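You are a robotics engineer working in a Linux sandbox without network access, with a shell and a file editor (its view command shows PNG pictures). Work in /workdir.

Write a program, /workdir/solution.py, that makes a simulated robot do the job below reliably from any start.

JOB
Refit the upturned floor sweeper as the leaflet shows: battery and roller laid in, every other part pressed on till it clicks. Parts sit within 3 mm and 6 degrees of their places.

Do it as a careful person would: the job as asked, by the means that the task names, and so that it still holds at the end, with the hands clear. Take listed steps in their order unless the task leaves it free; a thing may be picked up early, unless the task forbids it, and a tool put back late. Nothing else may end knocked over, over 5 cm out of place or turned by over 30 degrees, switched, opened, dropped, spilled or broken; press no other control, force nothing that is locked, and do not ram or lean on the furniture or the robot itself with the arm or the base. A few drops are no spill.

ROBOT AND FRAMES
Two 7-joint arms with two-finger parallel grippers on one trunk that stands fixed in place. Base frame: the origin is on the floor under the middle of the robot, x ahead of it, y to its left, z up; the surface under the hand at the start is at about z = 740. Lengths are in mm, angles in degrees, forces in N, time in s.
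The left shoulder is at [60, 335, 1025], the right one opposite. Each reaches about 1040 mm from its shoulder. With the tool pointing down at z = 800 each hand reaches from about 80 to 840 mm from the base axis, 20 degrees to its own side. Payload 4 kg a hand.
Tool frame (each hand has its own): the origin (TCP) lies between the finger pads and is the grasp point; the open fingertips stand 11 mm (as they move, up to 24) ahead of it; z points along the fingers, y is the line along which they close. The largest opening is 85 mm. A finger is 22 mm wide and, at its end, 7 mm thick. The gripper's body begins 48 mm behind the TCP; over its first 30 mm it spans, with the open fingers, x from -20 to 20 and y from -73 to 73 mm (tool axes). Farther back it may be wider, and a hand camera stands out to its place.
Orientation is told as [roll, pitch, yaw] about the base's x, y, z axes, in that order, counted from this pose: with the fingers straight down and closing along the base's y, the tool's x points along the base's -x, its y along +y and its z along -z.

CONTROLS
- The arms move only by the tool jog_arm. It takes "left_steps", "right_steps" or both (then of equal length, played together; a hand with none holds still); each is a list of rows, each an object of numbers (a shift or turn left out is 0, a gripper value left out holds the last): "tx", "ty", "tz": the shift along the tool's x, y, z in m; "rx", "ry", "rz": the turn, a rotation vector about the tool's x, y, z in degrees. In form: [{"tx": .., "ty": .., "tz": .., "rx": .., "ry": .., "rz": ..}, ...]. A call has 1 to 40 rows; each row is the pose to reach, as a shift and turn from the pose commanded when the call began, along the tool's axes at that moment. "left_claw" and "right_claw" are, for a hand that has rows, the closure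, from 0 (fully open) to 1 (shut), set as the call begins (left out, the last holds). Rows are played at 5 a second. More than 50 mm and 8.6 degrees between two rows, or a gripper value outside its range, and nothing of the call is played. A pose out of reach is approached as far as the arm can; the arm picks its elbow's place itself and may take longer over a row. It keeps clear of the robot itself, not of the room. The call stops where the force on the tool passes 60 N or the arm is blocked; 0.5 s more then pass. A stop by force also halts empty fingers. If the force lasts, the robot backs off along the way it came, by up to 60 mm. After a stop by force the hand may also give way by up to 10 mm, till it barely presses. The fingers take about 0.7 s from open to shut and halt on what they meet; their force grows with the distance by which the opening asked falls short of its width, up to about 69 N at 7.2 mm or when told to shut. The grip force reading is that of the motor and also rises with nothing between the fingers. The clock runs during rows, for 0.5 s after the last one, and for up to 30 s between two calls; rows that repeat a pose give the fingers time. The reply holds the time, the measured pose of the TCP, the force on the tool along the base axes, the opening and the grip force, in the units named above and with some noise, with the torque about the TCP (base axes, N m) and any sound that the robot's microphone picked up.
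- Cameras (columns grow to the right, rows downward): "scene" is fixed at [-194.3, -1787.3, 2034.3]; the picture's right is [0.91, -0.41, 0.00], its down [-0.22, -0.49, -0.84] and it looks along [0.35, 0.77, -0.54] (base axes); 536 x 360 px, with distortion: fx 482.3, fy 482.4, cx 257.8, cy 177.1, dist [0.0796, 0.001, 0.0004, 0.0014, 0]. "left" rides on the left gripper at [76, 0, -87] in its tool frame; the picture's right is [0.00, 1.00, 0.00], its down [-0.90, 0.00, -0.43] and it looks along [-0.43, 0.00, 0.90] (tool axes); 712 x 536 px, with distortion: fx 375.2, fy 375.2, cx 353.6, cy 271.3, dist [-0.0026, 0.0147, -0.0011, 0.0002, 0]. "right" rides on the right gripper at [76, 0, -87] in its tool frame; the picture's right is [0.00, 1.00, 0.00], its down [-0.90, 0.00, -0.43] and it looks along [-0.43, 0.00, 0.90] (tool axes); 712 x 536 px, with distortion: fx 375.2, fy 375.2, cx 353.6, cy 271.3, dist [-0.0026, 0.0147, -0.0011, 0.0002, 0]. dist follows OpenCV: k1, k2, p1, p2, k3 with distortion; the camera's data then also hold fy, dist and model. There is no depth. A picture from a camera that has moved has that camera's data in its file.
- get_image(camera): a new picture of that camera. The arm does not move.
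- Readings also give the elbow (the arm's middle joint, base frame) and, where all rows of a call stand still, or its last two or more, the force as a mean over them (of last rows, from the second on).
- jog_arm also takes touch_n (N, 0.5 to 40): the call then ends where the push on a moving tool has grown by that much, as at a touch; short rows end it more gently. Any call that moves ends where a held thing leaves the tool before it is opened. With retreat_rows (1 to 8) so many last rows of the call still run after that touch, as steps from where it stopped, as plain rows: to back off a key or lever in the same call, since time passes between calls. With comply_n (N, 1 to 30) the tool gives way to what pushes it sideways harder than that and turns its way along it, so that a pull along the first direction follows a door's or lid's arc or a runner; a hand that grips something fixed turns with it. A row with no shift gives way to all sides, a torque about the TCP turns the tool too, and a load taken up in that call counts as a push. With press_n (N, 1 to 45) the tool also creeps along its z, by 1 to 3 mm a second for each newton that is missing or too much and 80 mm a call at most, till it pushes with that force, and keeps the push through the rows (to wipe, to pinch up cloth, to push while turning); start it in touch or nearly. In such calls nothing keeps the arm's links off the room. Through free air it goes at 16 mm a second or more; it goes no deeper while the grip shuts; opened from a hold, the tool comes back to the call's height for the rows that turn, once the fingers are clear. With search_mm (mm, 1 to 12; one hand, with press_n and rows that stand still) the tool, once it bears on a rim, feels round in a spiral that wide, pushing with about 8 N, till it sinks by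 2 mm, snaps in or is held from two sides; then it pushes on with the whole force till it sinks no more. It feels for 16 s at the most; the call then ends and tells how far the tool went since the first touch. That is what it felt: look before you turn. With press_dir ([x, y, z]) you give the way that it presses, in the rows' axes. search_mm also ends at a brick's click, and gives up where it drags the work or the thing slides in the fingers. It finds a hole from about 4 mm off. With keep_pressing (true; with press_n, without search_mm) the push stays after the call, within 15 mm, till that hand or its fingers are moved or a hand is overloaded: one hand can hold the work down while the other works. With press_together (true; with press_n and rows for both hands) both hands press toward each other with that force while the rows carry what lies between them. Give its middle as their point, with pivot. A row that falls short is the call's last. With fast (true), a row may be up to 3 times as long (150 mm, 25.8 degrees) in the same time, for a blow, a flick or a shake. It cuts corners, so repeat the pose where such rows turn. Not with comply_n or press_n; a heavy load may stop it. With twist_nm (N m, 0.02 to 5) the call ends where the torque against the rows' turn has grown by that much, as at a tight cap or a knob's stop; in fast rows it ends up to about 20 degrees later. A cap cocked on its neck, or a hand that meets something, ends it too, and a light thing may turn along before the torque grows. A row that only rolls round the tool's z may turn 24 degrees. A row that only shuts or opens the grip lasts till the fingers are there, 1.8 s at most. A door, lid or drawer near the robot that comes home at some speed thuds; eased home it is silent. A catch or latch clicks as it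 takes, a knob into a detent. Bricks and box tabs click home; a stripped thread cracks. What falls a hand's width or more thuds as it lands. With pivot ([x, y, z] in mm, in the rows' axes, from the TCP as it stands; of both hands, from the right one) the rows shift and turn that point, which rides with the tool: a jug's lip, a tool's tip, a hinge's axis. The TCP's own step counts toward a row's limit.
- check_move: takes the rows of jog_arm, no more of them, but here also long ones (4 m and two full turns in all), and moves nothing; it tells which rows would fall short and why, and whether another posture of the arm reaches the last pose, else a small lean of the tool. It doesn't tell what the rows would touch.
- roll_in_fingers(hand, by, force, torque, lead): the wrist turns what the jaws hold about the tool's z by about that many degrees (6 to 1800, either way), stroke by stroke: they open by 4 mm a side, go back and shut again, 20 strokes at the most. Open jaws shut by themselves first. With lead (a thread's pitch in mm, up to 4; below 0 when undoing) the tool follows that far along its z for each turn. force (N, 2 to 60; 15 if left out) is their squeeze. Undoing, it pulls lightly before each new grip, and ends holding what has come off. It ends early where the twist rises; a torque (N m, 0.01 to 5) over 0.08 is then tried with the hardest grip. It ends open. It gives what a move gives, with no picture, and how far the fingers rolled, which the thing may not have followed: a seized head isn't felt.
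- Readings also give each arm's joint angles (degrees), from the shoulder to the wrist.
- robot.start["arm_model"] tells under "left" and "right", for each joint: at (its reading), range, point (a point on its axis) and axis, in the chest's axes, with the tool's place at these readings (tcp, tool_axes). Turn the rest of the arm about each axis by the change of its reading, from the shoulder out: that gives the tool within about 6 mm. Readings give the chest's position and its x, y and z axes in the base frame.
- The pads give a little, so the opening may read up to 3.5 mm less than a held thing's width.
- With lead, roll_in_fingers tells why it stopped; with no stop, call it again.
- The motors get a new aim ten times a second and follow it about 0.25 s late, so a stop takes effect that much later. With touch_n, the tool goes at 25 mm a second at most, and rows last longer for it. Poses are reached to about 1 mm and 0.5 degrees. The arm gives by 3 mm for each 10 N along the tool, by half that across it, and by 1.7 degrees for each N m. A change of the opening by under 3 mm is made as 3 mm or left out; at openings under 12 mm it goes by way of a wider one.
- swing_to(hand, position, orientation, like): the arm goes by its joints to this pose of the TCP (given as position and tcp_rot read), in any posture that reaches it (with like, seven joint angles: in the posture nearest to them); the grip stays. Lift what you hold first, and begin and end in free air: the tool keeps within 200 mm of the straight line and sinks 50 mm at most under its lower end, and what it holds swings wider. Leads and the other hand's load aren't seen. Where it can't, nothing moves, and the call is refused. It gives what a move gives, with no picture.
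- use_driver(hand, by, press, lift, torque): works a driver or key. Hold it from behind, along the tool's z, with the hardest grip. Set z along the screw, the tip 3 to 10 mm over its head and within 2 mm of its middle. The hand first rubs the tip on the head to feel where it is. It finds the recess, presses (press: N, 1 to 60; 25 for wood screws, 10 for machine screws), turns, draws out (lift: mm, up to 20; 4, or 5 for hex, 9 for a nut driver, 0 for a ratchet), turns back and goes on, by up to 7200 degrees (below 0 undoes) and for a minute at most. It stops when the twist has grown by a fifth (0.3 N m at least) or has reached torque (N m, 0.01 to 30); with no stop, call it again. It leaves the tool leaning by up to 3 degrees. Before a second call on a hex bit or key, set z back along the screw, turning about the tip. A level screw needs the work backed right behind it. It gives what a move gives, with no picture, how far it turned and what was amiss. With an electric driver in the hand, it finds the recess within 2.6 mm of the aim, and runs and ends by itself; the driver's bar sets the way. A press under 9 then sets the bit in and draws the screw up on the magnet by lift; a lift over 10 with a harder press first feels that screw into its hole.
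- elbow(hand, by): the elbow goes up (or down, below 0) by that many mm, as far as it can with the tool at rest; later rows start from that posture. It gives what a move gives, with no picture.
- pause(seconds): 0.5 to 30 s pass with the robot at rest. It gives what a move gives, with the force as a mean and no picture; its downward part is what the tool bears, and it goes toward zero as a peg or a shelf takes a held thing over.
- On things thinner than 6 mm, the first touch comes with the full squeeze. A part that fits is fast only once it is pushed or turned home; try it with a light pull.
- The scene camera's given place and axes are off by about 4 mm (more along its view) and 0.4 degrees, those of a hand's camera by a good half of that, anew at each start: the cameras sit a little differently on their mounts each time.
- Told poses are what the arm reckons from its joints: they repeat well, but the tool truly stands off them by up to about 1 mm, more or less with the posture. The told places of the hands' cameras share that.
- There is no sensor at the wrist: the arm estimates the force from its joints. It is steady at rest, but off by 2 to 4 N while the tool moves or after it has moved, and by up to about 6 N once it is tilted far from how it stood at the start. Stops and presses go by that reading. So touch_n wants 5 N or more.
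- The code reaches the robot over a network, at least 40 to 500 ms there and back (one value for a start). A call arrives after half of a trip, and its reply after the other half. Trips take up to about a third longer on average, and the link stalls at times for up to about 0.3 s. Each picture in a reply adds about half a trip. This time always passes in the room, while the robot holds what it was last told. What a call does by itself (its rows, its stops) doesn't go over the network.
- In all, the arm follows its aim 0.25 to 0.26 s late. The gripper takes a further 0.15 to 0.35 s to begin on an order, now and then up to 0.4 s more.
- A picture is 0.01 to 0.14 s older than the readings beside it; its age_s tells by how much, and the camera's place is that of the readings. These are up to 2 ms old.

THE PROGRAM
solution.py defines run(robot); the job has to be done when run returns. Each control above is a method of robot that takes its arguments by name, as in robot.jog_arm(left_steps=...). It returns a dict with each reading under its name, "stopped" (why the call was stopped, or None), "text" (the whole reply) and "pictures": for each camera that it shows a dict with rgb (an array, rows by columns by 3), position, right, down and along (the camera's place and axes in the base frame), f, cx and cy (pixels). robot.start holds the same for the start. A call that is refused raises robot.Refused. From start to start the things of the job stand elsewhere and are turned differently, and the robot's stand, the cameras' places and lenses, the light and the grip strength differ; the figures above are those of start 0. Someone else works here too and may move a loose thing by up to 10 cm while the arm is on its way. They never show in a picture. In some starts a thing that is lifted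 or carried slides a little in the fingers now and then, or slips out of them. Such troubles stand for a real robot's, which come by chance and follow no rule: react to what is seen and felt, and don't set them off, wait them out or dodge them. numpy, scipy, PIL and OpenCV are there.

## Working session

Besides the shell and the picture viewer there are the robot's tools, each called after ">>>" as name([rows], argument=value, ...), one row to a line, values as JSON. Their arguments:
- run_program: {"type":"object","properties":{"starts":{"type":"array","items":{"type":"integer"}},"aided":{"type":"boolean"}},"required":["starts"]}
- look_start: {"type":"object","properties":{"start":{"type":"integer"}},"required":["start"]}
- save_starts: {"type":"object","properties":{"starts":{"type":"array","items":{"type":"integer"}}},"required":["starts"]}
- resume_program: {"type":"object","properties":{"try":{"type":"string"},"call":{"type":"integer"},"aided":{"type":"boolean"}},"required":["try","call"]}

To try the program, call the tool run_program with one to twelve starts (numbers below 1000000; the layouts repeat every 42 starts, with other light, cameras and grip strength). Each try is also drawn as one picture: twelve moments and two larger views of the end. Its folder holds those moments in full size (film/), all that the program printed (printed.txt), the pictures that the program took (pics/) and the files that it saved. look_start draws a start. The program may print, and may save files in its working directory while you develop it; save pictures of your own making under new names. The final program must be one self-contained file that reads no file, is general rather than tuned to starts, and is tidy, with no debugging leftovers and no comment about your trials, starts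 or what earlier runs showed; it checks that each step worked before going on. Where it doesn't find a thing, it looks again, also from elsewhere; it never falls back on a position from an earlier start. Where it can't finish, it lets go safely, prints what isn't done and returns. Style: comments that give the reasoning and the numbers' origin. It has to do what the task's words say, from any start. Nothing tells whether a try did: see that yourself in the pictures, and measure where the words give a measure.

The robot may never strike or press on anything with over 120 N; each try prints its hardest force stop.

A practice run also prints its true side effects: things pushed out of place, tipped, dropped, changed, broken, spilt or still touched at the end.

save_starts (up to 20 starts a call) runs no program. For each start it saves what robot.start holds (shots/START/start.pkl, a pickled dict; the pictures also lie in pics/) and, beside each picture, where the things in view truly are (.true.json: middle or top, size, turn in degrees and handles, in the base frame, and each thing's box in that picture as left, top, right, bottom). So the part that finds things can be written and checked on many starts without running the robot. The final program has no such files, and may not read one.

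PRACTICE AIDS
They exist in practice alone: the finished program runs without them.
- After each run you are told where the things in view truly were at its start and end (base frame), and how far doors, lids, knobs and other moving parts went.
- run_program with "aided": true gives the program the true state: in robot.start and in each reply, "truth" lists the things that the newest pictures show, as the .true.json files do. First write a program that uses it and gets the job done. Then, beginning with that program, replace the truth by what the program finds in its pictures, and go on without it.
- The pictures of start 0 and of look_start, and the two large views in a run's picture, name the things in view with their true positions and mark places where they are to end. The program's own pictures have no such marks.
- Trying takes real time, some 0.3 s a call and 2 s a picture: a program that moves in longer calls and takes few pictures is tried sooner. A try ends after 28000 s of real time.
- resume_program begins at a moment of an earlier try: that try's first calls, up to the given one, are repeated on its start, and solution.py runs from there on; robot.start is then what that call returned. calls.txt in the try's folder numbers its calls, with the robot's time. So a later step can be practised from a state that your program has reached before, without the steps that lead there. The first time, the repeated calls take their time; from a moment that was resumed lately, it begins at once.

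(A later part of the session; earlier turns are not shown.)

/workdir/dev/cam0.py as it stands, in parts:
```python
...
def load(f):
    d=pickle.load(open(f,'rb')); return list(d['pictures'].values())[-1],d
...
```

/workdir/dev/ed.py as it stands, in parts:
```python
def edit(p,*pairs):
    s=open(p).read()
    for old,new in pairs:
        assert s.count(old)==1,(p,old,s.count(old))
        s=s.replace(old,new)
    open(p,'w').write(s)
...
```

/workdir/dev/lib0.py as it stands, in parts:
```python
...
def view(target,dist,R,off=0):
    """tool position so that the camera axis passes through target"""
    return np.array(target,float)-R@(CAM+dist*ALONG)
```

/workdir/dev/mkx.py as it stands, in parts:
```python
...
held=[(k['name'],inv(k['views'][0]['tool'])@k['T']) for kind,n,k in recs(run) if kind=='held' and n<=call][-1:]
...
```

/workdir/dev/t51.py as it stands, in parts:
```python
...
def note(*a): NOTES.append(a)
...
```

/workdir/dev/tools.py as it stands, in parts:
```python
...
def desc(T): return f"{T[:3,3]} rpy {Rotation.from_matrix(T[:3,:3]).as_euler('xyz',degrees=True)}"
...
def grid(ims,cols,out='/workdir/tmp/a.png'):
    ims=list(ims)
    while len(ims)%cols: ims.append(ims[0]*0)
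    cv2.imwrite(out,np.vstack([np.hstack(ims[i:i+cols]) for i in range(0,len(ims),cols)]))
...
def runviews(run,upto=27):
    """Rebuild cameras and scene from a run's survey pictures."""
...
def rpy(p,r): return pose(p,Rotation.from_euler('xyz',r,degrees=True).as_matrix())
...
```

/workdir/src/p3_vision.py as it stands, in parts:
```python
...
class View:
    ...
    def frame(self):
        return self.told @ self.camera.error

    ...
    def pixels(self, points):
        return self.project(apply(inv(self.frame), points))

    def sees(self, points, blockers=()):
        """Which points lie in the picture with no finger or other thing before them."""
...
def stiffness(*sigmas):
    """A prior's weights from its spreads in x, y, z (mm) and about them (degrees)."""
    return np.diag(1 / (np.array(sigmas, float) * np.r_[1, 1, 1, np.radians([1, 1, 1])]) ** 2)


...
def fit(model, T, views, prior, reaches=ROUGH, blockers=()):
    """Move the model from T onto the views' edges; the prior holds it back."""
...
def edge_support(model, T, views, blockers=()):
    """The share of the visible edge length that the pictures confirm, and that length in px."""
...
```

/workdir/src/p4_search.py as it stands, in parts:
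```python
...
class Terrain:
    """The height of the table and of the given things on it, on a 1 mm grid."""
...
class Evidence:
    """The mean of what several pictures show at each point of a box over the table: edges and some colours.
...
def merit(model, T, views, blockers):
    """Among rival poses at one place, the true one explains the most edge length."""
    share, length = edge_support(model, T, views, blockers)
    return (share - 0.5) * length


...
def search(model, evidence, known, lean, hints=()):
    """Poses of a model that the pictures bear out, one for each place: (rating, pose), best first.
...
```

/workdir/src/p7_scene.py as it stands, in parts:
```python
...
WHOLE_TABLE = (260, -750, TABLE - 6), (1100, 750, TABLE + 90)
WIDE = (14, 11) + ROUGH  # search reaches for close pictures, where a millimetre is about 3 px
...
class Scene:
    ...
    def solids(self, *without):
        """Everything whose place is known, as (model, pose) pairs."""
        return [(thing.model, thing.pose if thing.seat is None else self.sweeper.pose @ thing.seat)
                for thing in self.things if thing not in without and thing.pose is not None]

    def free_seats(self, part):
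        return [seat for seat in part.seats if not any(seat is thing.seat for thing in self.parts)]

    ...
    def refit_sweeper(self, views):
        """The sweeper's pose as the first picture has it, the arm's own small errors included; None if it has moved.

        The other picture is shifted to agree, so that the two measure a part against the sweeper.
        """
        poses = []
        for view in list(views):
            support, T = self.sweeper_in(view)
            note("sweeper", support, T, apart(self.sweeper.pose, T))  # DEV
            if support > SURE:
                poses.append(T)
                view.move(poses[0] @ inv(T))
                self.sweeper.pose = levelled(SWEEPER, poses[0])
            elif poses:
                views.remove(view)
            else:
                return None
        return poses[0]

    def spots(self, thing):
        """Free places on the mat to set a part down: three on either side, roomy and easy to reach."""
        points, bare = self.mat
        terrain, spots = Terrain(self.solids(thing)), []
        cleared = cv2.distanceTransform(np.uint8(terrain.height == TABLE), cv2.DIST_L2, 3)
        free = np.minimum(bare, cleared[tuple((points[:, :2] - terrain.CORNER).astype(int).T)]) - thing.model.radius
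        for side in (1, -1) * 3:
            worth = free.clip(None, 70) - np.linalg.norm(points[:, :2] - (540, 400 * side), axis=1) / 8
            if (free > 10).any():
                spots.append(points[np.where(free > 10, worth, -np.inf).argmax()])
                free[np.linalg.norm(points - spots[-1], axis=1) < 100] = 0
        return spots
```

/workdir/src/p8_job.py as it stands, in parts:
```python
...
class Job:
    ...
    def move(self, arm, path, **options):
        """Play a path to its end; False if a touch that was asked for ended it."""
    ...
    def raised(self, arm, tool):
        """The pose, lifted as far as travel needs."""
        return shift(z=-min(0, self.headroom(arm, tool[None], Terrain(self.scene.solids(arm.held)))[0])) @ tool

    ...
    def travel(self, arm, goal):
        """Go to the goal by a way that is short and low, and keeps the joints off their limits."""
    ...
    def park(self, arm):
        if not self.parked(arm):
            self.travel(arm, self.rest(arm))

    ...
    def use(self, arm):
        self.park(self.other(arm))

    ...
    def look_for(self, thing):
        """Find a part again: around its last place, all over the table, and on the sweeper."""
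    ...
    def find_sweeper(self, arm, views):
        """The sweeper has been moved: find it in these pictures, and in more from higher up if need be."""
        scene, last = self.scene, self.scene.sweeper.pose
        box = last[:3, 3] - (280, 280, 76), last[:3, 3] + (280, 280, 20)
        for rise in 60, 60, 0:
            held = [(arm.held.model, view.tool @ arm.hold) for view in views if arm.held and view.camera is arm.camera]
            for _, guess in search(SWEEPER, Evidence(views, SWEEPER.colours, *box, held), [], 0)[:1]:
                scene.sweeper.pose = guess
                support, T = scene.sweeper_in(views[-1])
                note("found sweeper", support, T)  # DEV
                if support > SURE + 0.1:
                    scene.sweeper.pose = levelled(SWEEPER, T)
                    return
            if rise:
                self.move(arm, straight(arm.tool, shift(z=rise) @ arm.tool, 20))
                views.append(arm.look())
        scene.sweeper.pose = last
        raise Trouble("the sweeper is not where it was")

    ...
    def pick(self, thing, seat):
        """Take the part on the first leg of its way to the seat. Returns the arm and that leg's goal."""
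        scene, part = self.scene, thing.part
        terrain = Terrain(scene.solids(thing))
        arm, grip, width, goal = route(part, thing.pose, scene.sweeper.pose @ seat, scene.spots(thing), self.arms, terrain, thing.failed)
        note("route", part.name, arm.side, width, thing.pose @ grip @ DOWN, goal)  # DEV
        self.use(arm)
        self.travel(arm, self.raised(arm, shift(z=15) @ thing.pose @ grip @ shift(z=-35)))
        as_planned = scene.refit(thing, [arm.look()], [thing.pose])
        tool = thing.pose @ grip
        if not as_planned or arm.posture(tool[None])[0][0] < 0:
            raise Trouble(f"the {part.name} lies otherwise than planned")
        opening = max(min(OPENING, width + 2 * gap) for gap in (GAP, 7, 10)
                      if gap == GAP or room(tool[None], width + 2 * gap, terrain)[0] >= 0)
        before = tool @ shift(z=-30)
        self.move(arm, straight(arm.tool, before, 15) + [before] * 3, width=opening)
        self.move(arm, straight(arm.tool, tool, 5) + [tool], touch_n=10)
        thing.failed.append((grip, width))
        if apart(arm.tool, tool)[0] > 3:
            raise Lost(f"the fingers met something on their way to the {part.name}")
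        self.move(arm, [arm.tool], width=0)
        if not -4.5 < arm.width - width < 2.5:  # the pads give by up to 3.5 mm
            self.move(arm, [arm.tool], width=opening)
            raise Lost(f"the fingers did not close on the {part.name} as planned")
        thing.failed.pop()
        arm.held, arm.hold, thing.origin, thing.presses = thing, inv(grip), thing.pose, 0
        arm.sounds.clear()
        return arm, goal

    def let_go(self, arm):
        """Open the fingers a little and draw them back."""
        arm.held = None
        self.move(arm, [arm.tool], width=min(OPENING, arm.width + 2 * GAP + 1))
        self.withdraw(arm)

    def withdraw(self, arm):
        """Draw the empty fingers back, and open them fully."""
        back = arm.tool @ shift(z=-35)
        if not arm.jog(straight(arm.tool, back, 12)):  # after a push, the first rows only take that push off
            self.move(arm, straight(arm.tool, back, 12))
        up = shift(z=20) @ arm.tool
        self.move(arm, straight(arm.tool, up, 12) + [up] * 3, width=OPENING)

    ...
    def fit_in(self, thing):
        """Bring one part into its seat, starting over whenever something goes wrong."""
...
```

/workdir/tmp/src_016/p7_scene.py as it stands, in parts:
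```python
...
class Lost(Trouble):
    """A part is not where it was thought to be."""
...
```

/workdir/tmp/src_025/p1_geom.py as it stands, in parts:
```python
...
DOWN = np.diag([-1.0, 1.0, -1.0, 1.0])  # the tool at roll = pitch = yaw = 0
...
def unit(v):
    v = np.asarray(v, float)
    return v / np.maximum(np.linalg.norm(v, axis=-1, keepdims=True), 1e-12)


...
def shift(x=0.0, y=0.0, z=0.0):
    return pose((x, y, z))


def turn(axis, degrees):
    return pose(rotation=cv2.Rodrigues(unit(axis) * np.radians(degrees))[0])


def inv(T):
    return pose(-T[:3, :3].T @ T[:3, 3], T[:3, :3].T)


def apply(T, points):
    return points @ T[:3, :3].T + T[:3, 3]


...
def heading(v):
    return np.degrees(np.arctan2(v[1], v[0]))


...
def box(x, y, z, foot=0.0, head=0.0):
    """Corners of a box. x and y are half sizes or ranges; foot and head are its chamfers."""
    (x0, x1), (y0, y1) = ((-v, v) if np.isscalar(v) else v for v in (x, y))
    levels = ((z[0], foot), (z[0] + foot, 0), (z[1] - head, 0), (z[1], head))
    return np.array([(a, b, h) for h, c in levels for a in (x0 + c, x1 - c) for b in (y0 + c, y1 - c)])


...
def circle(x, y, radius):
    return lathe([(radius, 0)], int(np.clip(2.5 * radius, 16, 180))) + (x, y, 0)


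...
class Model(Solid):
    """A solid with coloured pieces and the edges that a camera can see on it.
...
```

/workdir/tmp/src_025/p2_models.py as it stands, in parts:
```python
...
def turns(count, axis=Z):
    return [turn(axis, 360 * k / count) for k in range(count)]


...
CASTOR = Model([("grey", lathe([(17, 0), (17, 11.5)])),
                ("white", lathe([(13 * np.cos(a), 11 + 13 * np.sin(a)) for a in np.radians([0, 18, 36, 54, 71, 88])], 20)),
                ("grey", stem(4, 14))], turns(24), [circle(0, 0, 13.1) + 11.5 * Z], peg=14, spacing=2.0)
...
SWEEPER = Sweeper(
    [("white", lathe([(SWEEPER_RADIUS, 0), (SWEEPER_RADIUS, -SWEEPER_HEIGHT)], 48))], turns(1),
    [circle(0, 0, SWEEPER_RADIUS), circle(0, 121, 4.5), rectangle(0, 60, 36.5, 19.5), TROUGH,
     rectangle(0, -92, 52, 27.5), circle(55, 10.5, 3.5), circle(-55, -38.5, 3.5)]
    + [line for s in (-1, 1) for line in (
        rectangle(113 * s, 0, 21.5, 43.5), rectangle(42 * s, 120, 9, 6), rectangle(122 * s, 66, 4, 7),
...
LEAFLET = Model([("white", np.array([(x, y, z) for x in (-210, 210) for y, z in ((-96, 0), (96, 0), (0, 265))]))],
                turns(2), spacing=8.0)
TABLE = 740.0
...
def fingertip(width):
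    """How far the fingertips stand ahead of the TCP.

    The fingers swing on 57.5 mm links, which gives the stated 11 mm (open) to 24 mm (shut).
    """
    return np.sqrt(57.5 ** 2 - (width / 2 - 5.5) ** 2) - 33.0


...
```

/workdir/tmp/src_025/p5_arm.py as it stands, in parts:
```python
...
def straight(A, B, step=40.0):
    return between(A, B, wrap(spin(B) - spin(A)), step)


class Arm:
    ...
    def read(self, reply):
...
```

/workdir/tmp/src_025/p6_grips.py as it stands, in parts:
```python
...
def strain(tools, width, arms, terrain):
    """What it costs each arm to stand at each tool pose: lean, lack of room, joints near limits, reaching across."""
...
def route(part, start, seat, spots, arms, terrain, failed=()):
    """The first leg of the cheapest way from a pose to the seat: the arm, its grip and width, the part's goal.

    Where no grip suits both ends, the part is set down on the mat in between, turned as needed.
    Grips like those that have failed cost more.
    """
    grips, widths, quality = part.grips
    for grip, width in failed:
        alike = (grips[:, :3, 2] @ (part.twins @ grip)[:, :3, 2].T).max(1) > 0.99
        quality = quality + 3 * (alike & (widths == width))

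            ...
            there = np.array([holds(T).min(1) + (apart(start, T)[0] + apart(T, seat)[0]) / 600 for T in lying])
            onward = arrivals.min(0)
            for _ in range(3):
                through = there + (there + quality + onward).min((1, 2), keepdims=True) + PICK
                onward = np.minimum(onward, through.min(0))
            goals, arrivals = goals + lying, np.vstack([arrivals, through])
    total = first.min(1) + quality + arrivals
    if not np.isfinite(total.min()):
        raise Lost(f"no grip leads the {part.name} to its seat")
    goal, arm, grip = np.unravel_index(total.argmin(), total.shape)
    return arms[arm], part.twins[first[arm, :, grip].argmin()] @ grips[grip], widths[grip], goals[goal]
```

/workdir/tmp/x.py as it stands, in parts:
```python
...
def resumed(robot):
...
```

View /workdir/runs/026_start102/film.png

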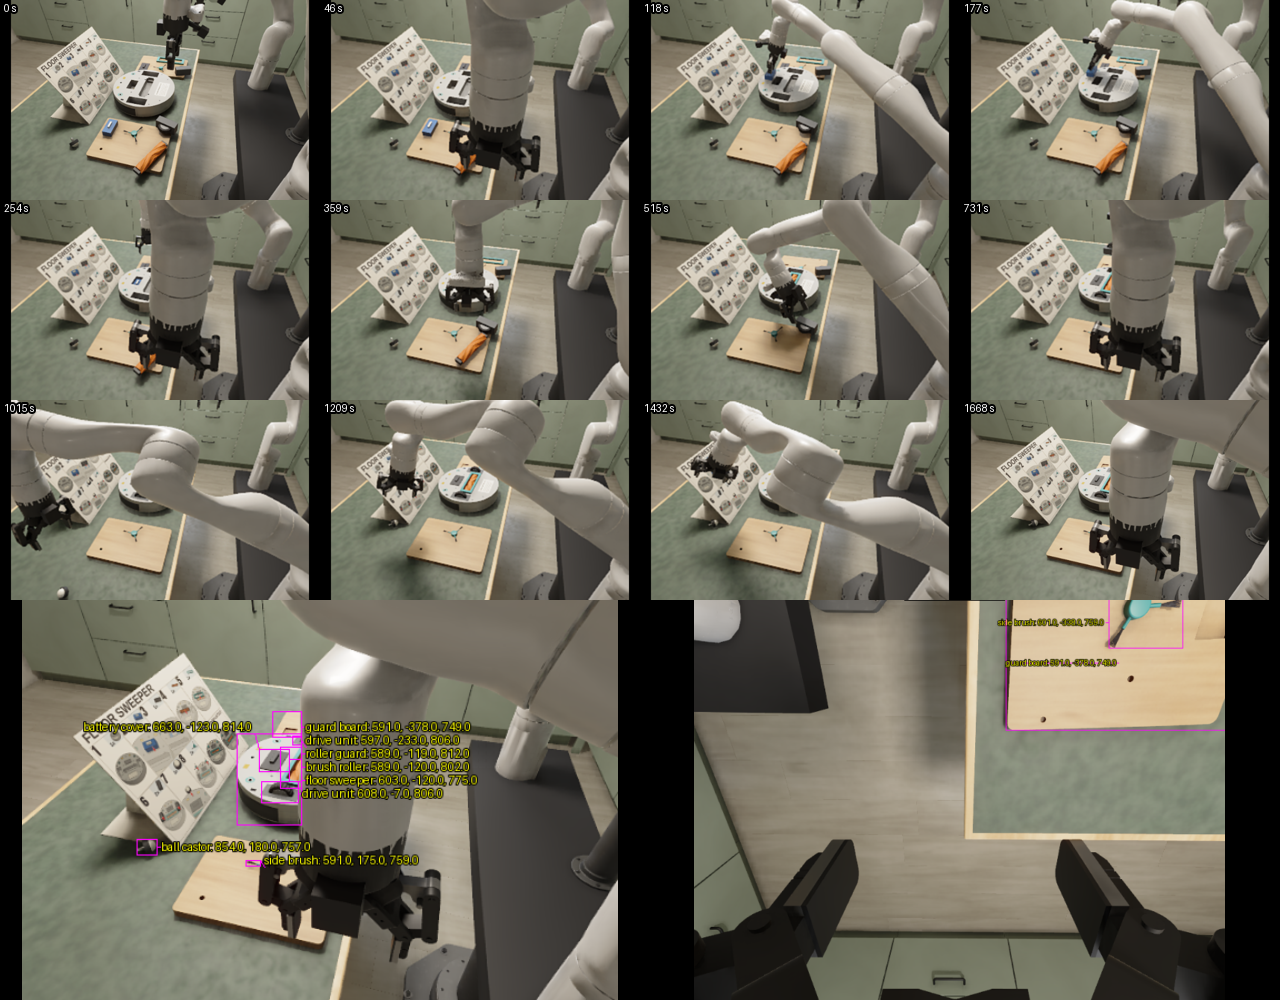

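```bash
cd /workdir && grep -n -E '^# (found ball|found None|refit ball|TROUBLE)' runs/026_start102/log.txt | cut -c1-200 | sed -n '1,4p;22,34p'; sed -n '/^358 /,/^372 /p' runs/026_start102/log.txt | grep -v '^#' | cut -c1-200 | head -8
```

```text
27:# found None 0.78 <[590.5, -379.0, 740.0] [0.0, 0.0, 91.8]>
28:# found None 0.64 <[579.5, 209.3, 740.0] [0.0, 0.0, -90.0]>
29:# found None 0.73 <[891.9, -52.8, 740.0] [0.0, 0.0, -89.9]>
38:# found ball castor 0.65 <[799.6, 265.3, 760.5] [138.9, 18.2, -101.0]>
571:# found ball castor 0.48 <[844.6, 179.8, 760.3] [116.6, -69.8, 65.0]> 0.07 <[687.0, 322.5, 769.5] [-180.0, -0.0, 4.4]>
572:# found ball castor 0.55 <[856.1, 183.4, 757.0] [-90.0, -0.0, 133.9]> 0.43 <[858.3, 180.7, 756.8] [93.6, 20.1, -59.4]>
574:# TROUBLE no grip leads the ball castor to its seat
582:# found ball castor 0.60 <[856.3, 183.3, 756.8] [-112.5, 89.9, 110.4]> 0.56 <[1031.5, 94.8, 754.3] [-93.4, -5.0, -6.7]>
583:# found ball castor 0.60 <[856.2, 183.4, 757.0] [90.0, 0.0, -47.1]> 0.53 <[1012.0, 107.9, 757.8] [65.8, 65.0, -32.1]>
585:# TROUBLE no grip leads the ball castor to its seat
593:# found ball castor 0.60 <[856.1, 183.3, 757.0] [90.0, 0.0, -47.0]> 0.56 <[1017.8, 96.6, 759.4] [98.9, -38.6, 162.6]>
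594:# found ball castor 0.60 <[856.1, 183.3, 757.0] [90.0, 0.0, -47.0]> 0.56 <[1027.9, 95.9, 755.5] [-94.1, 7.4, -8.4]>
596:# TROUBLE no grip leads the ball castor to its seat
604:# found ball castor 0.57 <[1008.3, 99.6, 760.0] [106.4, -74.0, 155.0]> 0.41 <[855.3, 180.1, 756.0] [121.6, 5.7, -31.7]>
605:# found ball castor 0.60 <[856.3, 183.2, 756.7] [-79.9, 88.1, 142.5]> 0.53 <[1015.4, 97.4, 759.6] [98.2, -29.6, 164.6]>
607:# TROUBLE no grip leads the ball castor to its seat
615:# found ball castor 0.59 <[1025.9, 96.4, 761.5] [94.9, 16.6, 173.1]> 0.44 <[847.7, 175.7, 757.0] [90.0, -0.0, 132.6]>
358 jog_arm l steps=23 t=1087.6 p=[683.3, 259.1, 839.2] r=[-0.9, 41.5, -136.6] F=[1.5, 1.9, -2.3] w=0.0 j=[35, 49, 18, 90, 46, 35, -105] STOP stopped in row 16 (left hand): the held thing left the too
359 jog_arm l steps=1 claw=0.89 t=1089.1 p=[683.1, 259.2, 839.3] r=[-1.0, 41.6, -136.7] F=[1.3, 0.6, -2.4] w=10.1 j=[35, 49, 18, 90, 46, 35, -105]
360 jog_arm l steps=3 t=1090.6 p=[666.1, 243.0, 865.4] r=[-1.0, 41.6, -136.6] F=[0.0, 1.2, -0.9] w=10.1 j=[37, 46, 18, 92, 45, 39, -105]
361 jog_arm l steps=5 claw=0.00 t=1092.5 p=[666.8, 243.0, 885.6] r=[-1.0, 41.7, -136.8] F=[-1.1, 1.6, 0.1] w=85.3 j=[37, 44, 17, 91, 44, 41, -102]
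362 jog_arm l steps=29 t=1100.6 p=[659.7, 240.5, 959.2] r=[-1.7, -4.9, 63.0] F=[0.7, 1.4, -1.1] w=85.3 j=[-7, 48, -41, 59, 35, 80, 88]
363 jog_arm l steps=6 t=1102.7 p=[659.1, 239.3, 970.7] r=[0.2, 0.0, 40.1] F=[-0.8, 1.9, -0.2] w=85.3 j=[-8, 52, -47, 52, 35, 88, 113]
364 get_image l camera=left
365 jog_arm l steps=20 t=1109.5 p=[727.1, 251.6, 970.2] r=[-0.1, 0.0, 160.0] F=[-2.1, 2.6, -0.8] w=85.3 j=[2, 60, -24, 24, 21, 98, 8]
```

```bash
cd /workdir && cat dev/mkx.py; cat > dev/t57.py <<'E'
exec(open('/workdir/dev/tools.py').read())
run='026_start102'; V,sc,tr,sv=runviews(run)
ns=sorted(V)[-6:]
L=rpy([891.9,-52.8,740],[0,0,-89.9])
ims=[]
for n in ns[:3]:
    v=V[n]; im=v.rgb[...,::-1].copy()
    for p,c in (([1015,97,759],(0,0,255)),([856,183,757],(0,255,0))): cv2.circle(im,tuple(v.pixels(np.array([p],float))[0].astype(int).tolist()),22,c,1)
    for p in v.pixels(apply(L,LEAFLET.points)): cv2.circle(im,tuple(p.astype(int).tolist()),1,(255,0,0),-1)
    ims.append(cv2.resize(im,(534,402)))
grid(ims,3)
E
python dev/t57.py
```

```text
# usage: mkx.py RUN CALL SEATED body.py -> tmp/x.py with a rebuilt job state (practice experiments only)
exec(open('/workdir/dev/tools.py').read())
import base64,re,os
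run,call,seated=sys.argv[1],int(sys.argv[2]),int(sys.argv[3])
cache=f'/workdir/tmp/state_{run}.pkl'
if not os.path.exists(cache):
    V,sc,tr,sv=runviews(run); sc.review(sv,WHOLE_TABLE,False)
    pickle.dump(([t.pose for t in sc.things],[np.float32(m) for m in sc.mat],[vars(v.camera) for v in sv[:2]]),open(cache,'wb'))
poses,mat,cams=pickle.load(open(cache,'rb'))
st=pickle.load(open(f'/workdir/runs/{run}/start.pkl','rb'))
start={k:v for k,v in st.items() if k not in('pictures','truth','text')}
start['pictures']={h:{k:v for k,v in p.items() if k!='rgb'} for h,p in st['pictures'].items()}
held=[(k['name'],inv(k['views'][0]['tool'])@k['T']) for kind,n,k in recs(run) if kind=='held' and n<=call][-1:]
mat=(np.int16(mat[0][::3]),np.int16(mat[1][::3]))
import zlib
blob=base64.b64encode(zlib.compress(pickle.dumps((poses,mat,cams,start,held)))).decode()
open('/workdir/tmp/x.py','w').write(f'''
import base64,zlib
def resumed(robot):
    poses,mat,cams,start,held=pickle.loads(zlib.decompress(base64.b64decode("{blob}")))
    now=robot.start; robot=Logged(robot); robot.start=start; job=Job(robot)
    for arm,c in zip(job.arms,cams): vars(arm.camera).update(c); arm.read({{**start,**now}}); arm.aim=arm.tool; arm.sounds.clear()
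    sc=job.scene; sc.mat=(np.float64(mat[0]),np.float64(mat[1]))
    for t,T in zip(sc.things,poses): t.pose=T
    for t in sc.parts[:{seated}]: t.seat=sc.free_seats(t.part)[0]; t.clicked=True
    for arm in job.arms:
        if arm.width<80 and held: arm.held,arm.hold=sc.parts[{seated}],held[0][1]; arm.held.pose=arm.tool@arm.hold
    return job
'''+open(sys.argv[4]).read())
```

View /workdir/tmp/a.png

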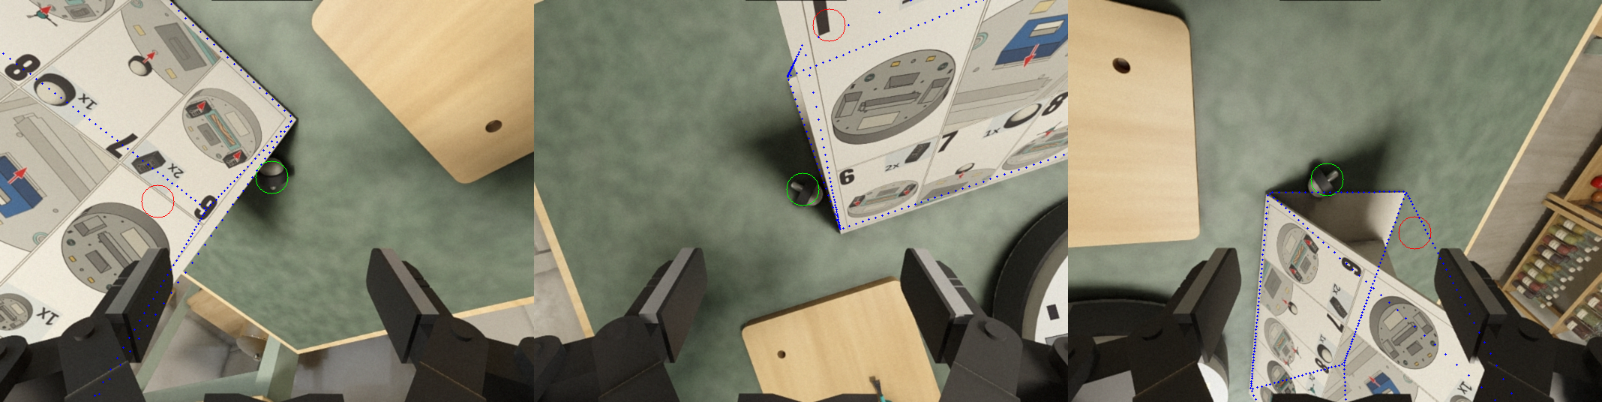

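```bash
cd /workdir && cat >> dev/t57.py <<'E'
for n in sorted(V)[-9:]:
    v=V[n]; print(n,v.frame[:3,3],v.sees(np.array([[1015.,97,764]]),[(LEAFLET,L)]),v.sees(np.array([[1015.,97,764]])),v.pixels(np.array([[1015.,97,764]])))
T=rpy([1015.4, 97.4, 759.6],[98.2, -29.6, 164.6])
for n in sorted(V)[-9:]: print(n,edge_support(CASTOR,T,[V[n]],[(LEAFLET,L)]),end=' ')
E
python dev/t57.py; grep -n "found None" runs/026_start102/log.txt | cut -c1-120 | tail -8; sed -n '/def hides/,/^$/p' src/p1_geom.py
```

```text
460 [ 673.13  124.14 1010.59] [False] [ True] [[210.96 271.4 ]]
462 [ 857.12  164.32 1081.23] [ True] [ True] [[388.85  32.28]]
464 [ 737.87  313.69 1022.87] [False] [ True] [[467.97 313.15]]
467 [ 671.94  125.33 1011.29] [False] [ True] [[208.06 270.89]]
469 [ 856.    165.71 1080.24] [ True] [ True] [[394.05  30.33]]
471 [ 736.07  315.49 1022.25] [False] [ True] [[465.56 313.64]]
474 [ 671.84  125.94 1011.29] [False] [ True] [[208.91 271.84]]
476 [ 855.31  165.31 1081.43] [ True] [ True] [[391.34  31.09]]
478 [ 735.67  315.59 1021.86] [False] [ True] [[467.06 313.59]]
460 (0.0, 0.0) 462 (np.float64(0.020700923307002305), np.float64(222.42479662580777)) 464 (np.float64(0.002727690129669451), np.float64(35.44356957591435)) 467 (0.0, 0.0) 469 (np.float64(0.4612231618418122), np.float64(183.43611496262304)) 471 (np.float64(0.002342448423637639), np.float64(35.26093031141027)) 474 (0.0, 0.0) 476 (np.float64(0.12211144362423998), np.float64(177.8702719164634)) 478 (np.float64(0.003977966634302607), np.float64(34.49568717988056)) 27:# found None 0.78 <[590.5, -379.0, 740.0] [0.0, 0.0, 91.8]>
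28:# found None 0.64 <[579.5, 209.3, 740.0] [0.0, 0.0, -90.0]>
29:# found None 0.73 <[891.9, -52.8, 740.0] [0.0, 0.0, -89.9]>
698:# found None 0.63 <[602.3, -120.4, 810.0] [0.0, 0.0, -92.7]>
    def hides(self, points, eye, grow=-0.2):
        """Which of the points' sight lines to the eye pass through the solid."""
        near = points @ self.normals.T + (self.offsets - grow)
        far = self.normals @ eye + (self.offsets - grow)
        cut = near / np.where(near == far, 1e-9, near - far)
        enter = np.where(near > 0, np.where(far > 0, 2.0, cut), 0.0)
        leave = np.where((near <= 0) & (far > 0), cut, 1.0)
        return (np.maximum.reduceat(enter, self.first, axis=1)
                < np.minimum.reduceat(leave, self.first, axis=1)).any(1)
```

```bash
cd /workdir && cat > dev/t57.py <<'E'
exec(open('/workdir/dev/tools.py').read())
run='026_start102'; V,sc,tr,sv=runviews(run)
L=rpy([891.9,-52.8,740],[0,0,-89.9])
top=apply(L,np.array([[-210.,0,265],[210,0,265]]))
c=[v for v in V.values() if v.sees(top).any() and np.linalg.norm(v.frame[:3,3]-top[0])>150]
print(len(c)); ims=[]
for v in c[:: max(1,len(c)//4)][:4]:
    im=v.rgb[...,::-1].copy(); P=apply(L,LEAFLET.points); P=P[v.sees(P)]
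    for p in v.pixels(P): cv2.circle(im,tuple(p.astype(int).tolist()),1,(0,0,255),-1)
    ims.append(cv2.resize(im,(534,402)))
grid(ims,2)
E
python dev/t57.py
```

```text
6
```

View /workdir/tmp/a.png

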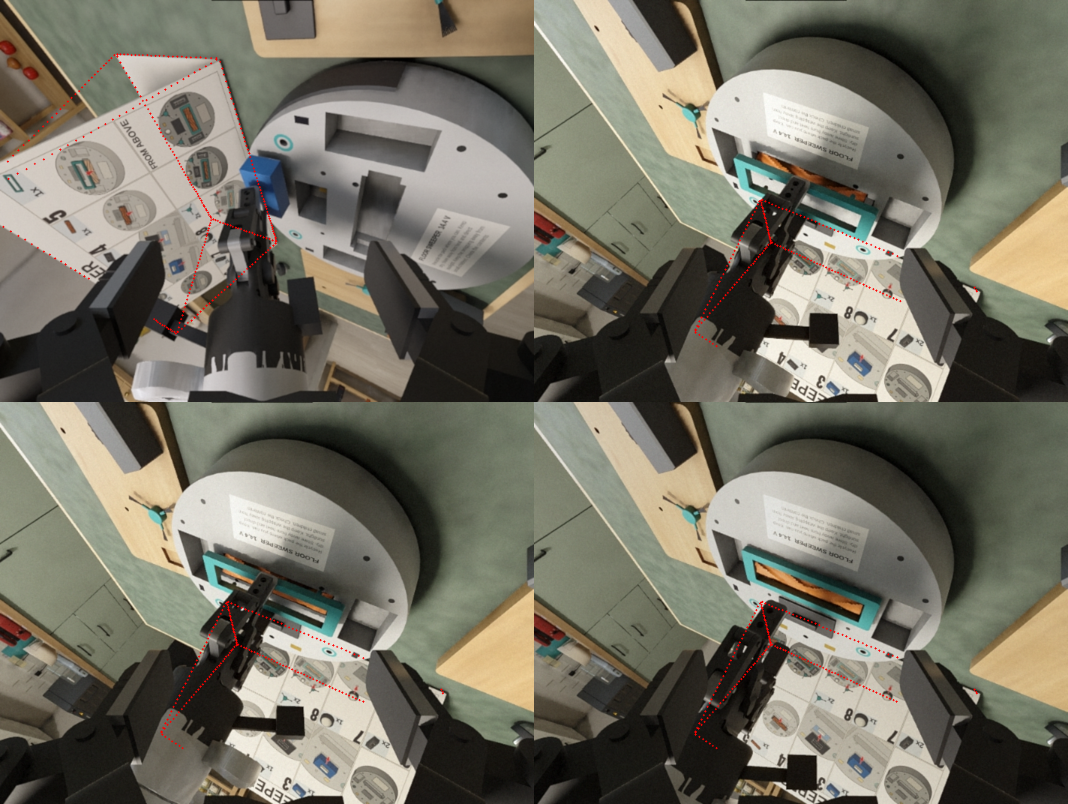

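```bash
cd /workdir && cat > dev/t58.py <<'E'
exec(open('/workdir/dev/tools.py').read())
for run in sys.argv[1:]:
    V,sc,tr,sv=runviews(run)
    f=search(LEAFLET,Evidence(sv,LEAFLET.colours,*WHOLE_TABLE,sc.solids()),sc.solids(),0); L=f[0][1]
    if L[0,1]<0: L=L@turn(Z,180)   # +y away from the robot
    res=[]
    vs=list(V.values())
    for length in (265,275,282,290,297,305):
        M=Model([("white",box(210,0.5,(0,length)))],turns(1),spacing=8.)
        best=max((fit(M,L@shift(y=-96)@turn(X,-a),vs,stiffness(5,5,0.5,3,3,3),reaches=WIDE,blockers=sc.solids()) for a in (18,20,22)),key=lambda T:merit(M,T,vs,sc.solids()))
        r=inv(L)@best; res.append((length,round(merit(M,best,vs,sc.solids())),apply(r,np.array([0,0,length]))[1:].round(),r[1,3].round()))
    print(run,round(f[0][0],2),*res)
E
(OMP_NUM_THREADS=1 python dev/t58.py 026_start102 025_start100 > tmp/o1.txt 2>&1 & OMP_NUM_THREADS=1 python dev/t58.py 024_start96 025_start108 > tmp/o2.txt 2>&1; wait); cat tmp/o1.txt tmp/o2.txt | sed 's/np.float64//g; s/array//g'
```

```text
026_start102 0.73 (265, 2521, ([ 15., 244.]), (-100.0)) (275, 2873, ([ 19., 253.]), (-100.0)) (282, 3030, ([ 22., 260.]), (-100.0)) (290, 3577, ([ 29., 265.]), (-100.0)) (297, 3070, ([ 28., 273.]), (-100.0)) (305, 2891, ([ 32., 281.]), (-100.0))
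025_start100 0.7 (265, 2635, ([ 34., 235.]), (-99.0)) (275, 2722, ([ 39., 244.]), (-99.0)) (282, 2756, ([ 42., 250.]), (-99.0)) (290, 2855, ([ 46., 257.]), (-99.0)) (297, 2791, ([ 50., 263.]), (-99.0)) (305, 2880, ([ 53., 270.]), (-99.0))
024_start96 0.7 (265, 2675, ([ 31., 236.]), (-98.0)) (275, 2696, ([ 36., 244.]), (-98.0)) (282, 2749, ([ 40., 250.]), (-98.0)) (290, 2720, ([ 43., 257.]), (-98.0)) (297, 2734, ([ 47., 263.]), (-98.0)) (305, 2769, ([ 51., 270.]), (-98.0))
025_start108 0.71 (265, 3375, ([ 33., 235.]), (-99.0)) (275, 3433, ([ 38., 244.]), (-99.0)) (282, 3402, ([ 41., 250.]), (-99.0)) (290, 3481, ([ 45., 257.]), (-99.0)) (297, 3446, ([ 49., 263.]), (-99.0)) (305, 3466, ([ 53., 270.]), (-99.0))
```

```bash
cd /workdir && cat > tmp/e.py <<'E'
exec(open('dev/ed.py').read())
s=open('src/p7_scene.py').read()
s=s[:s.index('    def spots(self')]+'''    def open_mat(self, thing):
        """Points of the mat, and the room that a part would have around it at each."""
        points, bare = self.mat
        terrain = Terrain(self.solids(thing))
        cleared = cv2.distanceTransform(np.uint8(terrain.height == TABLE), cv2.DIST_L2, 3)
        return points, np.minimum(bare, cleared[tuple((points[:, :2] - terrain.CORNER).astype(int).T)]) - thing.model.radius

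    def spots(self, thing):
        """Free places on the mat to set a part down: three on either side, roomy and easy to reach."""
        (points, free), spots = self.open_mat(thing), []
        for side in (1, -1) * 3:
            worth = free.clip(None, 70) - np.linalg.norm(points[:, :2] - (540, 400 * side), axis=1) / 8
            if (free > 10).any():
                spots.append(points[np.where(free > 10, worth, -np.inf).argmax()])
                free[np.linalg.norm(points - spots[-1], axis=1) < 100] = 0
        return spots
'''
open('src/p7_scene.py','w').write(s)
edit('src/p8_job.py',
('''            held = [(arm.held.model, view.tool @ arm.hold) for view in views if arm.held and view.camera is arm.camera]
            for _, guess in search(SWEEPER, Evidence(views, SWEEPER.colours, *box, held), [], 0)[:1]:
''','''            masked = scene.solids(scene.sweeper, *scene.parts)
            masked += [(arm.held.model, view.tool @ arm.hold) for view in views if arm.held and view.camera is arm.camera]
            for _, guess in search(SWEEPER, Evidence(views, SWEEPER.colours, *box, masked), [], 0, [last])[:1]:
'''),
('''        arm, grip, width, goal = route(part, thing.pose, scene.sweeper.pose @ seat, scene.spots(thing), self.arms, terrain, thing.failed)
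''','''        leg = route(part, thing.pose, scene.sweeper.pose @ seat, scene.spots(thing), self.arms, terrain, thing.failed)
        if leg is None:
            self.nudge(thing)
            raise Lost(f"no grip leads the {part.name} to its seat")
        arm, grip, width, goal = leg
'''),
('''    def let_go(self, arm):''','''    def nudge(self, thing):
        """Push a part that has come to lie in a tight spot of the mat 70 mm toward open room, with the shut fingertips."""
        scene, corners = self.scene, apply(thing.pose, thing.model.corners)
        middle, (points, free) = corners.mean(0) * (1, 1, 0), scene.open_mat(thing)
        ring = (abs(np.linalg.norm(points - middle, axis=1) - 70) < 0.4) & (free > 0)
        if corners[:, 2].min() > TABLE + 5 or not ring.any():
            return
        stances = [turn(Z, bearing) @ turn(Y, slant) @ DOWN @ turn(Z, yaw) @ shift(z=-fingertip(0))
                   for slant in (15, 35) for bearing in range(0, 360, 30) for yaw in range(0, 360, 45)]
        ways = unit(points[ring] - middle)
        # The fingertips start 16 mm behind the part, and low enough not to tip it over.
        tips = middle + (((corners - middle) @ ways.T).min(0) - 16)[:, None] * ways + (TABLE + 9) * Z
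        starts, ends = (np.array([shift(*tip) @ stance for tip in tips + length * ways for stance in stances]) for length in (0, 78))
        costs = (strain(starts, 0, self.arms, Terrain(scene.solids())) + strain(ends, 0, self.arms, Terrain(scene.solids(thing)))
                 - np.repeat(free[ring].clip(0, 70), len(stances)) / 5)
        if np.isfinite(costs.min()):
            which, index = np.unravel_index(costs.argmin(), costs.shape)
            arm = self.arms[which]
            note("NUDGE", starts[index], ends[index])  # DEV
            self.use(arm)
            self.travel(arm, self.raised(arm, shift(z=20) @ starts[index]))
            self.move(arm, [arm.tool], width=0)
            if self.move(arm, straight(arm.tool, starts[index], 5), touch_n=8):
                self.move(arm, straight(arm.tool, ends[index], 5), touch_n=8)
            self.withdraw(arm)

    def let_go(self, arm):'''))
edit('src/p6_grips.py',('''        raise Lost(f"no grip leads the {part.name} to its seat")
''','''        return None
'''),('''    """The first leg of the cheapest way from a pose to the seat: the arm, its grip and width, the part's goal.
''','''    """The first leg of the cheapest way from a pose to the seat, if any: the arm, its grip and width, the part's goal.
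'''))
E
python tmp/e.py; cat > tmp/body.py <<'E'
def run(robot):
    job = resumed(robot); sc = job.scene
    sc.sweeper.pose = shift(602, -120.3, 810) @ turn(Z, -92.7)
    sc.parts[6].pose = shift(856, 183, 757)
    job.look_for(sc.parts[6])
    for thing in sc.parts[6:7]:
        job.fit_in(thing)
    for arm in job.arms: job.park(arm)
E
python dev/mkx.py 026_start102 361 6 tmp/body.py && dev/build.sh tmp/x.py; sed -n '360,363p' runs/026_start102/calls.txt | cut -c1-150
```

```text
1996 solution.py
360 1090.6 s jog_arm
361 1092.5 s jog_arm
362 1100.6 s jog_arm
363 1102.7 s jog_arm
```

>>> resume_program(try="026_start102", call=361, aided=true)

```text
start 102: the program crashed; ended at 1390 s after 86 calls; force stops 0; side effects: none; picture: runs/027_start102/film.png
truly, at the start (base frame, mm): floor sweeper middle [615.0, -85.0, 775.0], turned -90.0 degrees; battery pack middle [683.0, 175.0, 776.0], turned -90.0 degrees; brush roller middle [481.0, 270.0, 775.0], turned -116.0 degrees; battery cover middle [692.0, -335.0, 761.0], turned -88.0 degrees; roller guard middle [553.0, -442.0, 759.0], turned 2.0 degrees; drive unit middle [462.0, 121.0, 779.0], turned -90.0 degrees; side brush middle [591.0, 175.0, 759.0], turned -90.0 degrees; drive unit middle [462.0, -331.0, 779.0], turned -138.0 degrees; side brush middle [601.0, -338.0, 759.0], turned -88.0 degrees; ball castor middle [797.0, 268.0, 757.0], turned 119.0 degrees; roller board middle [580.0, 210.0, 749.0], turned -90.0 degrees; guard board middle [591.0, -378.0, 749.0], turned -88.0 degrees
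truly, at the end (base frame, mm): floor sweeper middle [603.0, -120.0, 775.0], turned -93.0 degrees; brush roller middle [589.0, -120.0, 802.0], turned -93.0 degrees; battery cover middle [663.0, -123.0, 814.0], turned -93.0 degrees; roller guard middle [589.0, -119.0, 812.0], turned 87.0 degrees; drive unit middle [608.0, -7.0, 806.0], turned 88.0 degrees; side brush middle [591.0, 175.0, 759.0], turned -90.0 degrees; drive unit middle [597.0, -233.0, 806.0], turned -93.0 degrees; ball castor middle [854.0, 180.0, 757.0], turned -47.0 degrees; guard board middle [591.0, -378.0, 749.0], turned -88.0 degrees; sweeper leaflet middle [889.0, -52.0, 873.0], turned -90.0 degrees; roller board middle [580.0, 210.0, 749.0], turned -90.0 degrees
Traceback (most recent call last):
  File "solution.py", line 1995, in run
    job.fit_in(thing)
    ~~~~~~~~~~^^^^^^^
  File "solution.py", line 1908, in fit_in
    raise Trouble(f"the {part.name} " + ("was not found" if thing.pose is None else "would not go into its place"))
<run_path>.Trouble: the ball castor was not found
```

```bash
cd /workdir && grep -E '^# |STOP' runs/027_start102/log.txt | cut -c1-190 | head -40; grep -c get_image runs/027_start102/log.txt
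```

```text
# found ball castor 0.58 <[856.2, 183.4, 757.2] [90.7, -42.7, -47.4]> 0.39 <[954.0, 129.6, 896.3] [88.9, 26.5, 175.9]>
# found ball castor 0.60 <[856.2, 183.4, 757.1] [90.7, 59.5, -46.3]> 0.43 <[999.7, 104.6, 757.8] [42.0, 58.0, -37.1]>
# state ball castor [336.8, -53.1, 89.9, 0.0] False
# TROUBLE no grip leads the ball castor to its seat
# found ball castor 0.60 <[856.3, 183.5, 757.0] [90.7, -9.5, -47.2]> 0.40 <[1023.2, 118.4, 757.0] [75.4, -57.2, 3.1]>
# found ball castor 0.53 <[1023.5, 107.1, 757.8] [84.7, 20.3, -11.0]> 0.40 <[847.8, 179.3, 761.6] [142.5, 17.7, 112.4]>
# state ball castor [382.9, -51.5, 85.0, 0.0] False
# TROUBLE no grip leads the ball castor to its seat
# found ball castor 0.45 <[968.8, 72.9, 803.1] [15.9, -5.8, 103.5]> 0.34 <[977.6, 35.8, 825.9] [-157.2, 57.9, 36.0]>
# found ball castor 0.34 <[982.1, 76.9, 829.3] [109.1, -35.1, -109.8]> 0.34 <[989.9, -22.6, 790.1] [-146.6, -62.4, 145.0]>
# found ball castor 0.54 <[856.9, 182.1, 757.5] [91.4, -46.3, -47.0]> 0.32 <[380.5, 107.9, 757.1] [137.7, 11.8, -14.5]>
# found ball castor 0.37 <[822.1, 634.3, 764.0] [-180.0, -0.0, 126.2]> 0.33 <[842.9, 171.7, 753.7] [64.9, 40.5, 138.1]>
# found ball castor 0.20 <[688.2, -220.7, 810.0] [-0.0, -0.0, -73.5]> 0.18 <[734.8, -127.7, 810.0] [0.0, 0.0, -92.5]>
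# found ball castor 0.25 <[689.9, -224.0, 818.5] [47.9, 2.6, -125.9]> 0.22 <[627.6, -125.0, 829.8] [24.8, -29.6, -79.3]>
# found ball castor 0.29 <[786.9, 751.6, 754.9] [57.7, 10.6, 1.3]> 0.24 <[390.4, 485.2, 755.7] [90.7, 43.6, -89.0]>
# found ball castor 0.24 <[388.2, -94.8, 756.0] [104.8, 53.6, -78.1]> 0.22 <[411.3, 152.6, 768.0] [123.6, -6.9, 86.1]>
# found ball castor 0.35 <[507.2, -33.1, 831.5] [-174.5, 2.8, 53.1]> 0.17 <[691.4, -219.2, 810.0] [-0.0, 0.0, 91.0]>
# found ball castor 0.31 <[497.8, -45.2, 834.0] [180.0, 0.0, -75.4]> 0.17 <[733.5, -132.5, 810.0] [-0.0, 0.0, -119.0]>
39
```

```bash
cd /workdir && sed -n '/^class Model/,$p' src/p1_geom.py; cat > dev/t59.py <<'E'
exec(open('/workdir/dev/tools.py').read())
poses,mat,cams=pickle.load(open('/workdir/tmp/state_026_start102.pkl','rb'))
class R: start=pickle.load(open('/workdir/runs/026_start102/start.pkl','rb'))
job=Job(R); sc=job.scene; sc.mat=tuple(np.float64(m) for m in mat)
for t,T in zip(sc.things,poses): t.pose=T
for t in sc.parts[:6]: t.seat=sc.free_seats(t.part)[0]
sc.sweeper.pose = shift(602, -120.3, 810) @ turn(Z, -92.7)
th=sc.parts[6]; th.pose=rpy([856.2,183.4,757.1],[90.7,59.5,-46.3])
points,free=sc.open_mat(th); middle=apply(th.pose,th.model.corners).mean(0)*(1,1,0)
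ring=abs(np.linalg.norm(points-middle,axis=1)-70)<0.4
print(desc(sc.things[3].pose),[(round(heading(p-middle)),round(f)) for p,f in zip(points[ring],free[ring])])
def note(*a): print(a[0],*[desc(x@DOWN) for x in a[1:]]); raise SystemExit
job.nudge(th); print('none')
E
python dev/t59.py
```

```text
class Model(Solid):
    """A solid with coloured pieces and the edges that a camera can see on it.

    Twins are the turns that leave its shape as it is. Lines are closed outlines drawn on its top.
    A peg is the length under its origin that can stand in a hole.
    """

    def __init__(self, pieces, twins, lines=(), peg=0.0, spacing=3.0, edges=True):
        super().__init__([corners for _, corners in pieces])
        self.twins, self.peg = twins, peg
        self.colours = sorted({colour for colour, _ in pieces if colour})
        self.middle = apply(np.mean(twins, 0), (self.corners.min(0) + self.corners.max(0)) / 2)
        self.radius = np.linalg.norm(self.corners - self.middle, axis=1).max()
        samples, patches = [], []
        for index, ((colour, _), hull) in enumerate(zip(pieces, self.hulls)):
            normals = hull.equations[:, :3]
            for face, corners in enumerate(hull.simplices):
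                for k, other in enumerate(hull.neighbors[face]):
                    if edges and other > face and normals[face] @ normals[other] < 0.9999:
                        points, step = along_edge(*hull.points[np.delete(corners, k)], spacing)
                        samples += [(p, step, normals[face], normals[other], index) for p in points]
            triangles = hull.points[hull.simplices]
            area = np.linalg.norm(np.cross(*(triangles[:, 1:] - triangles[:, :1]).swapaxes(0, 1)), axis=1) / 2
            for face in RANDOM.choice(len(area), int(area.sum() / spacing ** 2 / 2) + 1, p=area / area.sum()):
                patches.append((RANDOM.dirichlet([1, 1, 1]) @ triangles[face], normals[face], colour))
        for line in lines:
            for a, b in zip(line, np.roll(line, -1, 0)):
                points, step = along_edge(a, b, spacing)
                samples += [(p, step, Z, Z, -1) for p in points]
        points, steps, side_a, side_b, owner = map(np.array, zip(*samples))
        # A bend of over 50 degrees shows as a line; a gentler one only as an outline.
        sharp = (np.einsum("ij,ij->i", side_a, side_b) < 0.64) | (owner < 0)
        # No edge shows where it is buried in another piece or where a face runs on flush past it.
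        buried, flush = True, False
        for a, b in ((side_a, side_b), (side_b, side_a)):
            onward = unit(b - a * np.einsum("ij,ij->i", a, b)[:, None])
            buried &= self.distance(points - 0.3 * onward + 0.3 * a) < 0
            flush |= ((self.distance(points + 0.6 * onward - 0.1 * a) < 0)
                      & (self.distance(points + 0.6 * onward + 0.1 * a) > 0) & sharp)
        keep = (owner < 0) | ~(buried | flush)
        self.points, self.steps, self.sharp = points[keep], steps[keep], sharp[keep]
        self.side_a, self.side_b = side_a[keep], side_b[keep]
        points, normals, colours = map(np.array, zip(*patches))
        keep = (self.distance(points + 0.3 * normals) > 0.1) & (colours != "")
        self.patches, self.patch_normals, self.patch_colours = points[keep], normals[keep], colours[keep]

    def seen_edges(self, eye):
        """Indices of the edge samples that show from the eye (in the model's frame)."""
        sight = eye - self.points
        a, b = (np.einsum("ij,ij->i", side, sight) > 0 for side in (self.side_a, self.side_b))
        index = np.flatnonzero((a != b) | (a & self.sharp))
        return index[~self.hides(self.points[index], eye)]

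    def seen_patches(self, eye):
        sight = unit(eye - self.patches)
        index = np.flatnonzero(np.einsum("ij,ij->i", self.patch_normals, sight) > 0.3)
        return index[~self.hides(self.patches[index], eye)]
[891.87 -52.81 740.  ] rpy [  0.     0.   -89.87] [(-175, 3), (-178, 4), (180, 7), (177, 10), (-163, -6), (157, 30), (-146, -14), (146, 23), (125, 1), (109, 1), (98, 11), (84, 28), (81, 31), (-71, -19), (71, 43), (54, 32), (51, 29), (37, 12), (28, 2), (23, -5), (15, -13)]
none
```

```bash
cd /workdir && sed -i 's/for slant in (15, 35) for bearing in range(0, 360, 30)/for slant in (15, 35, 55) for bearing in range(0, 360, 20)/' src/p8_job.py && time python dev/t59.py | tail -1
```

```text
none
real	0m0.880s
user	0m1.400s
sys	0m0.092s
```

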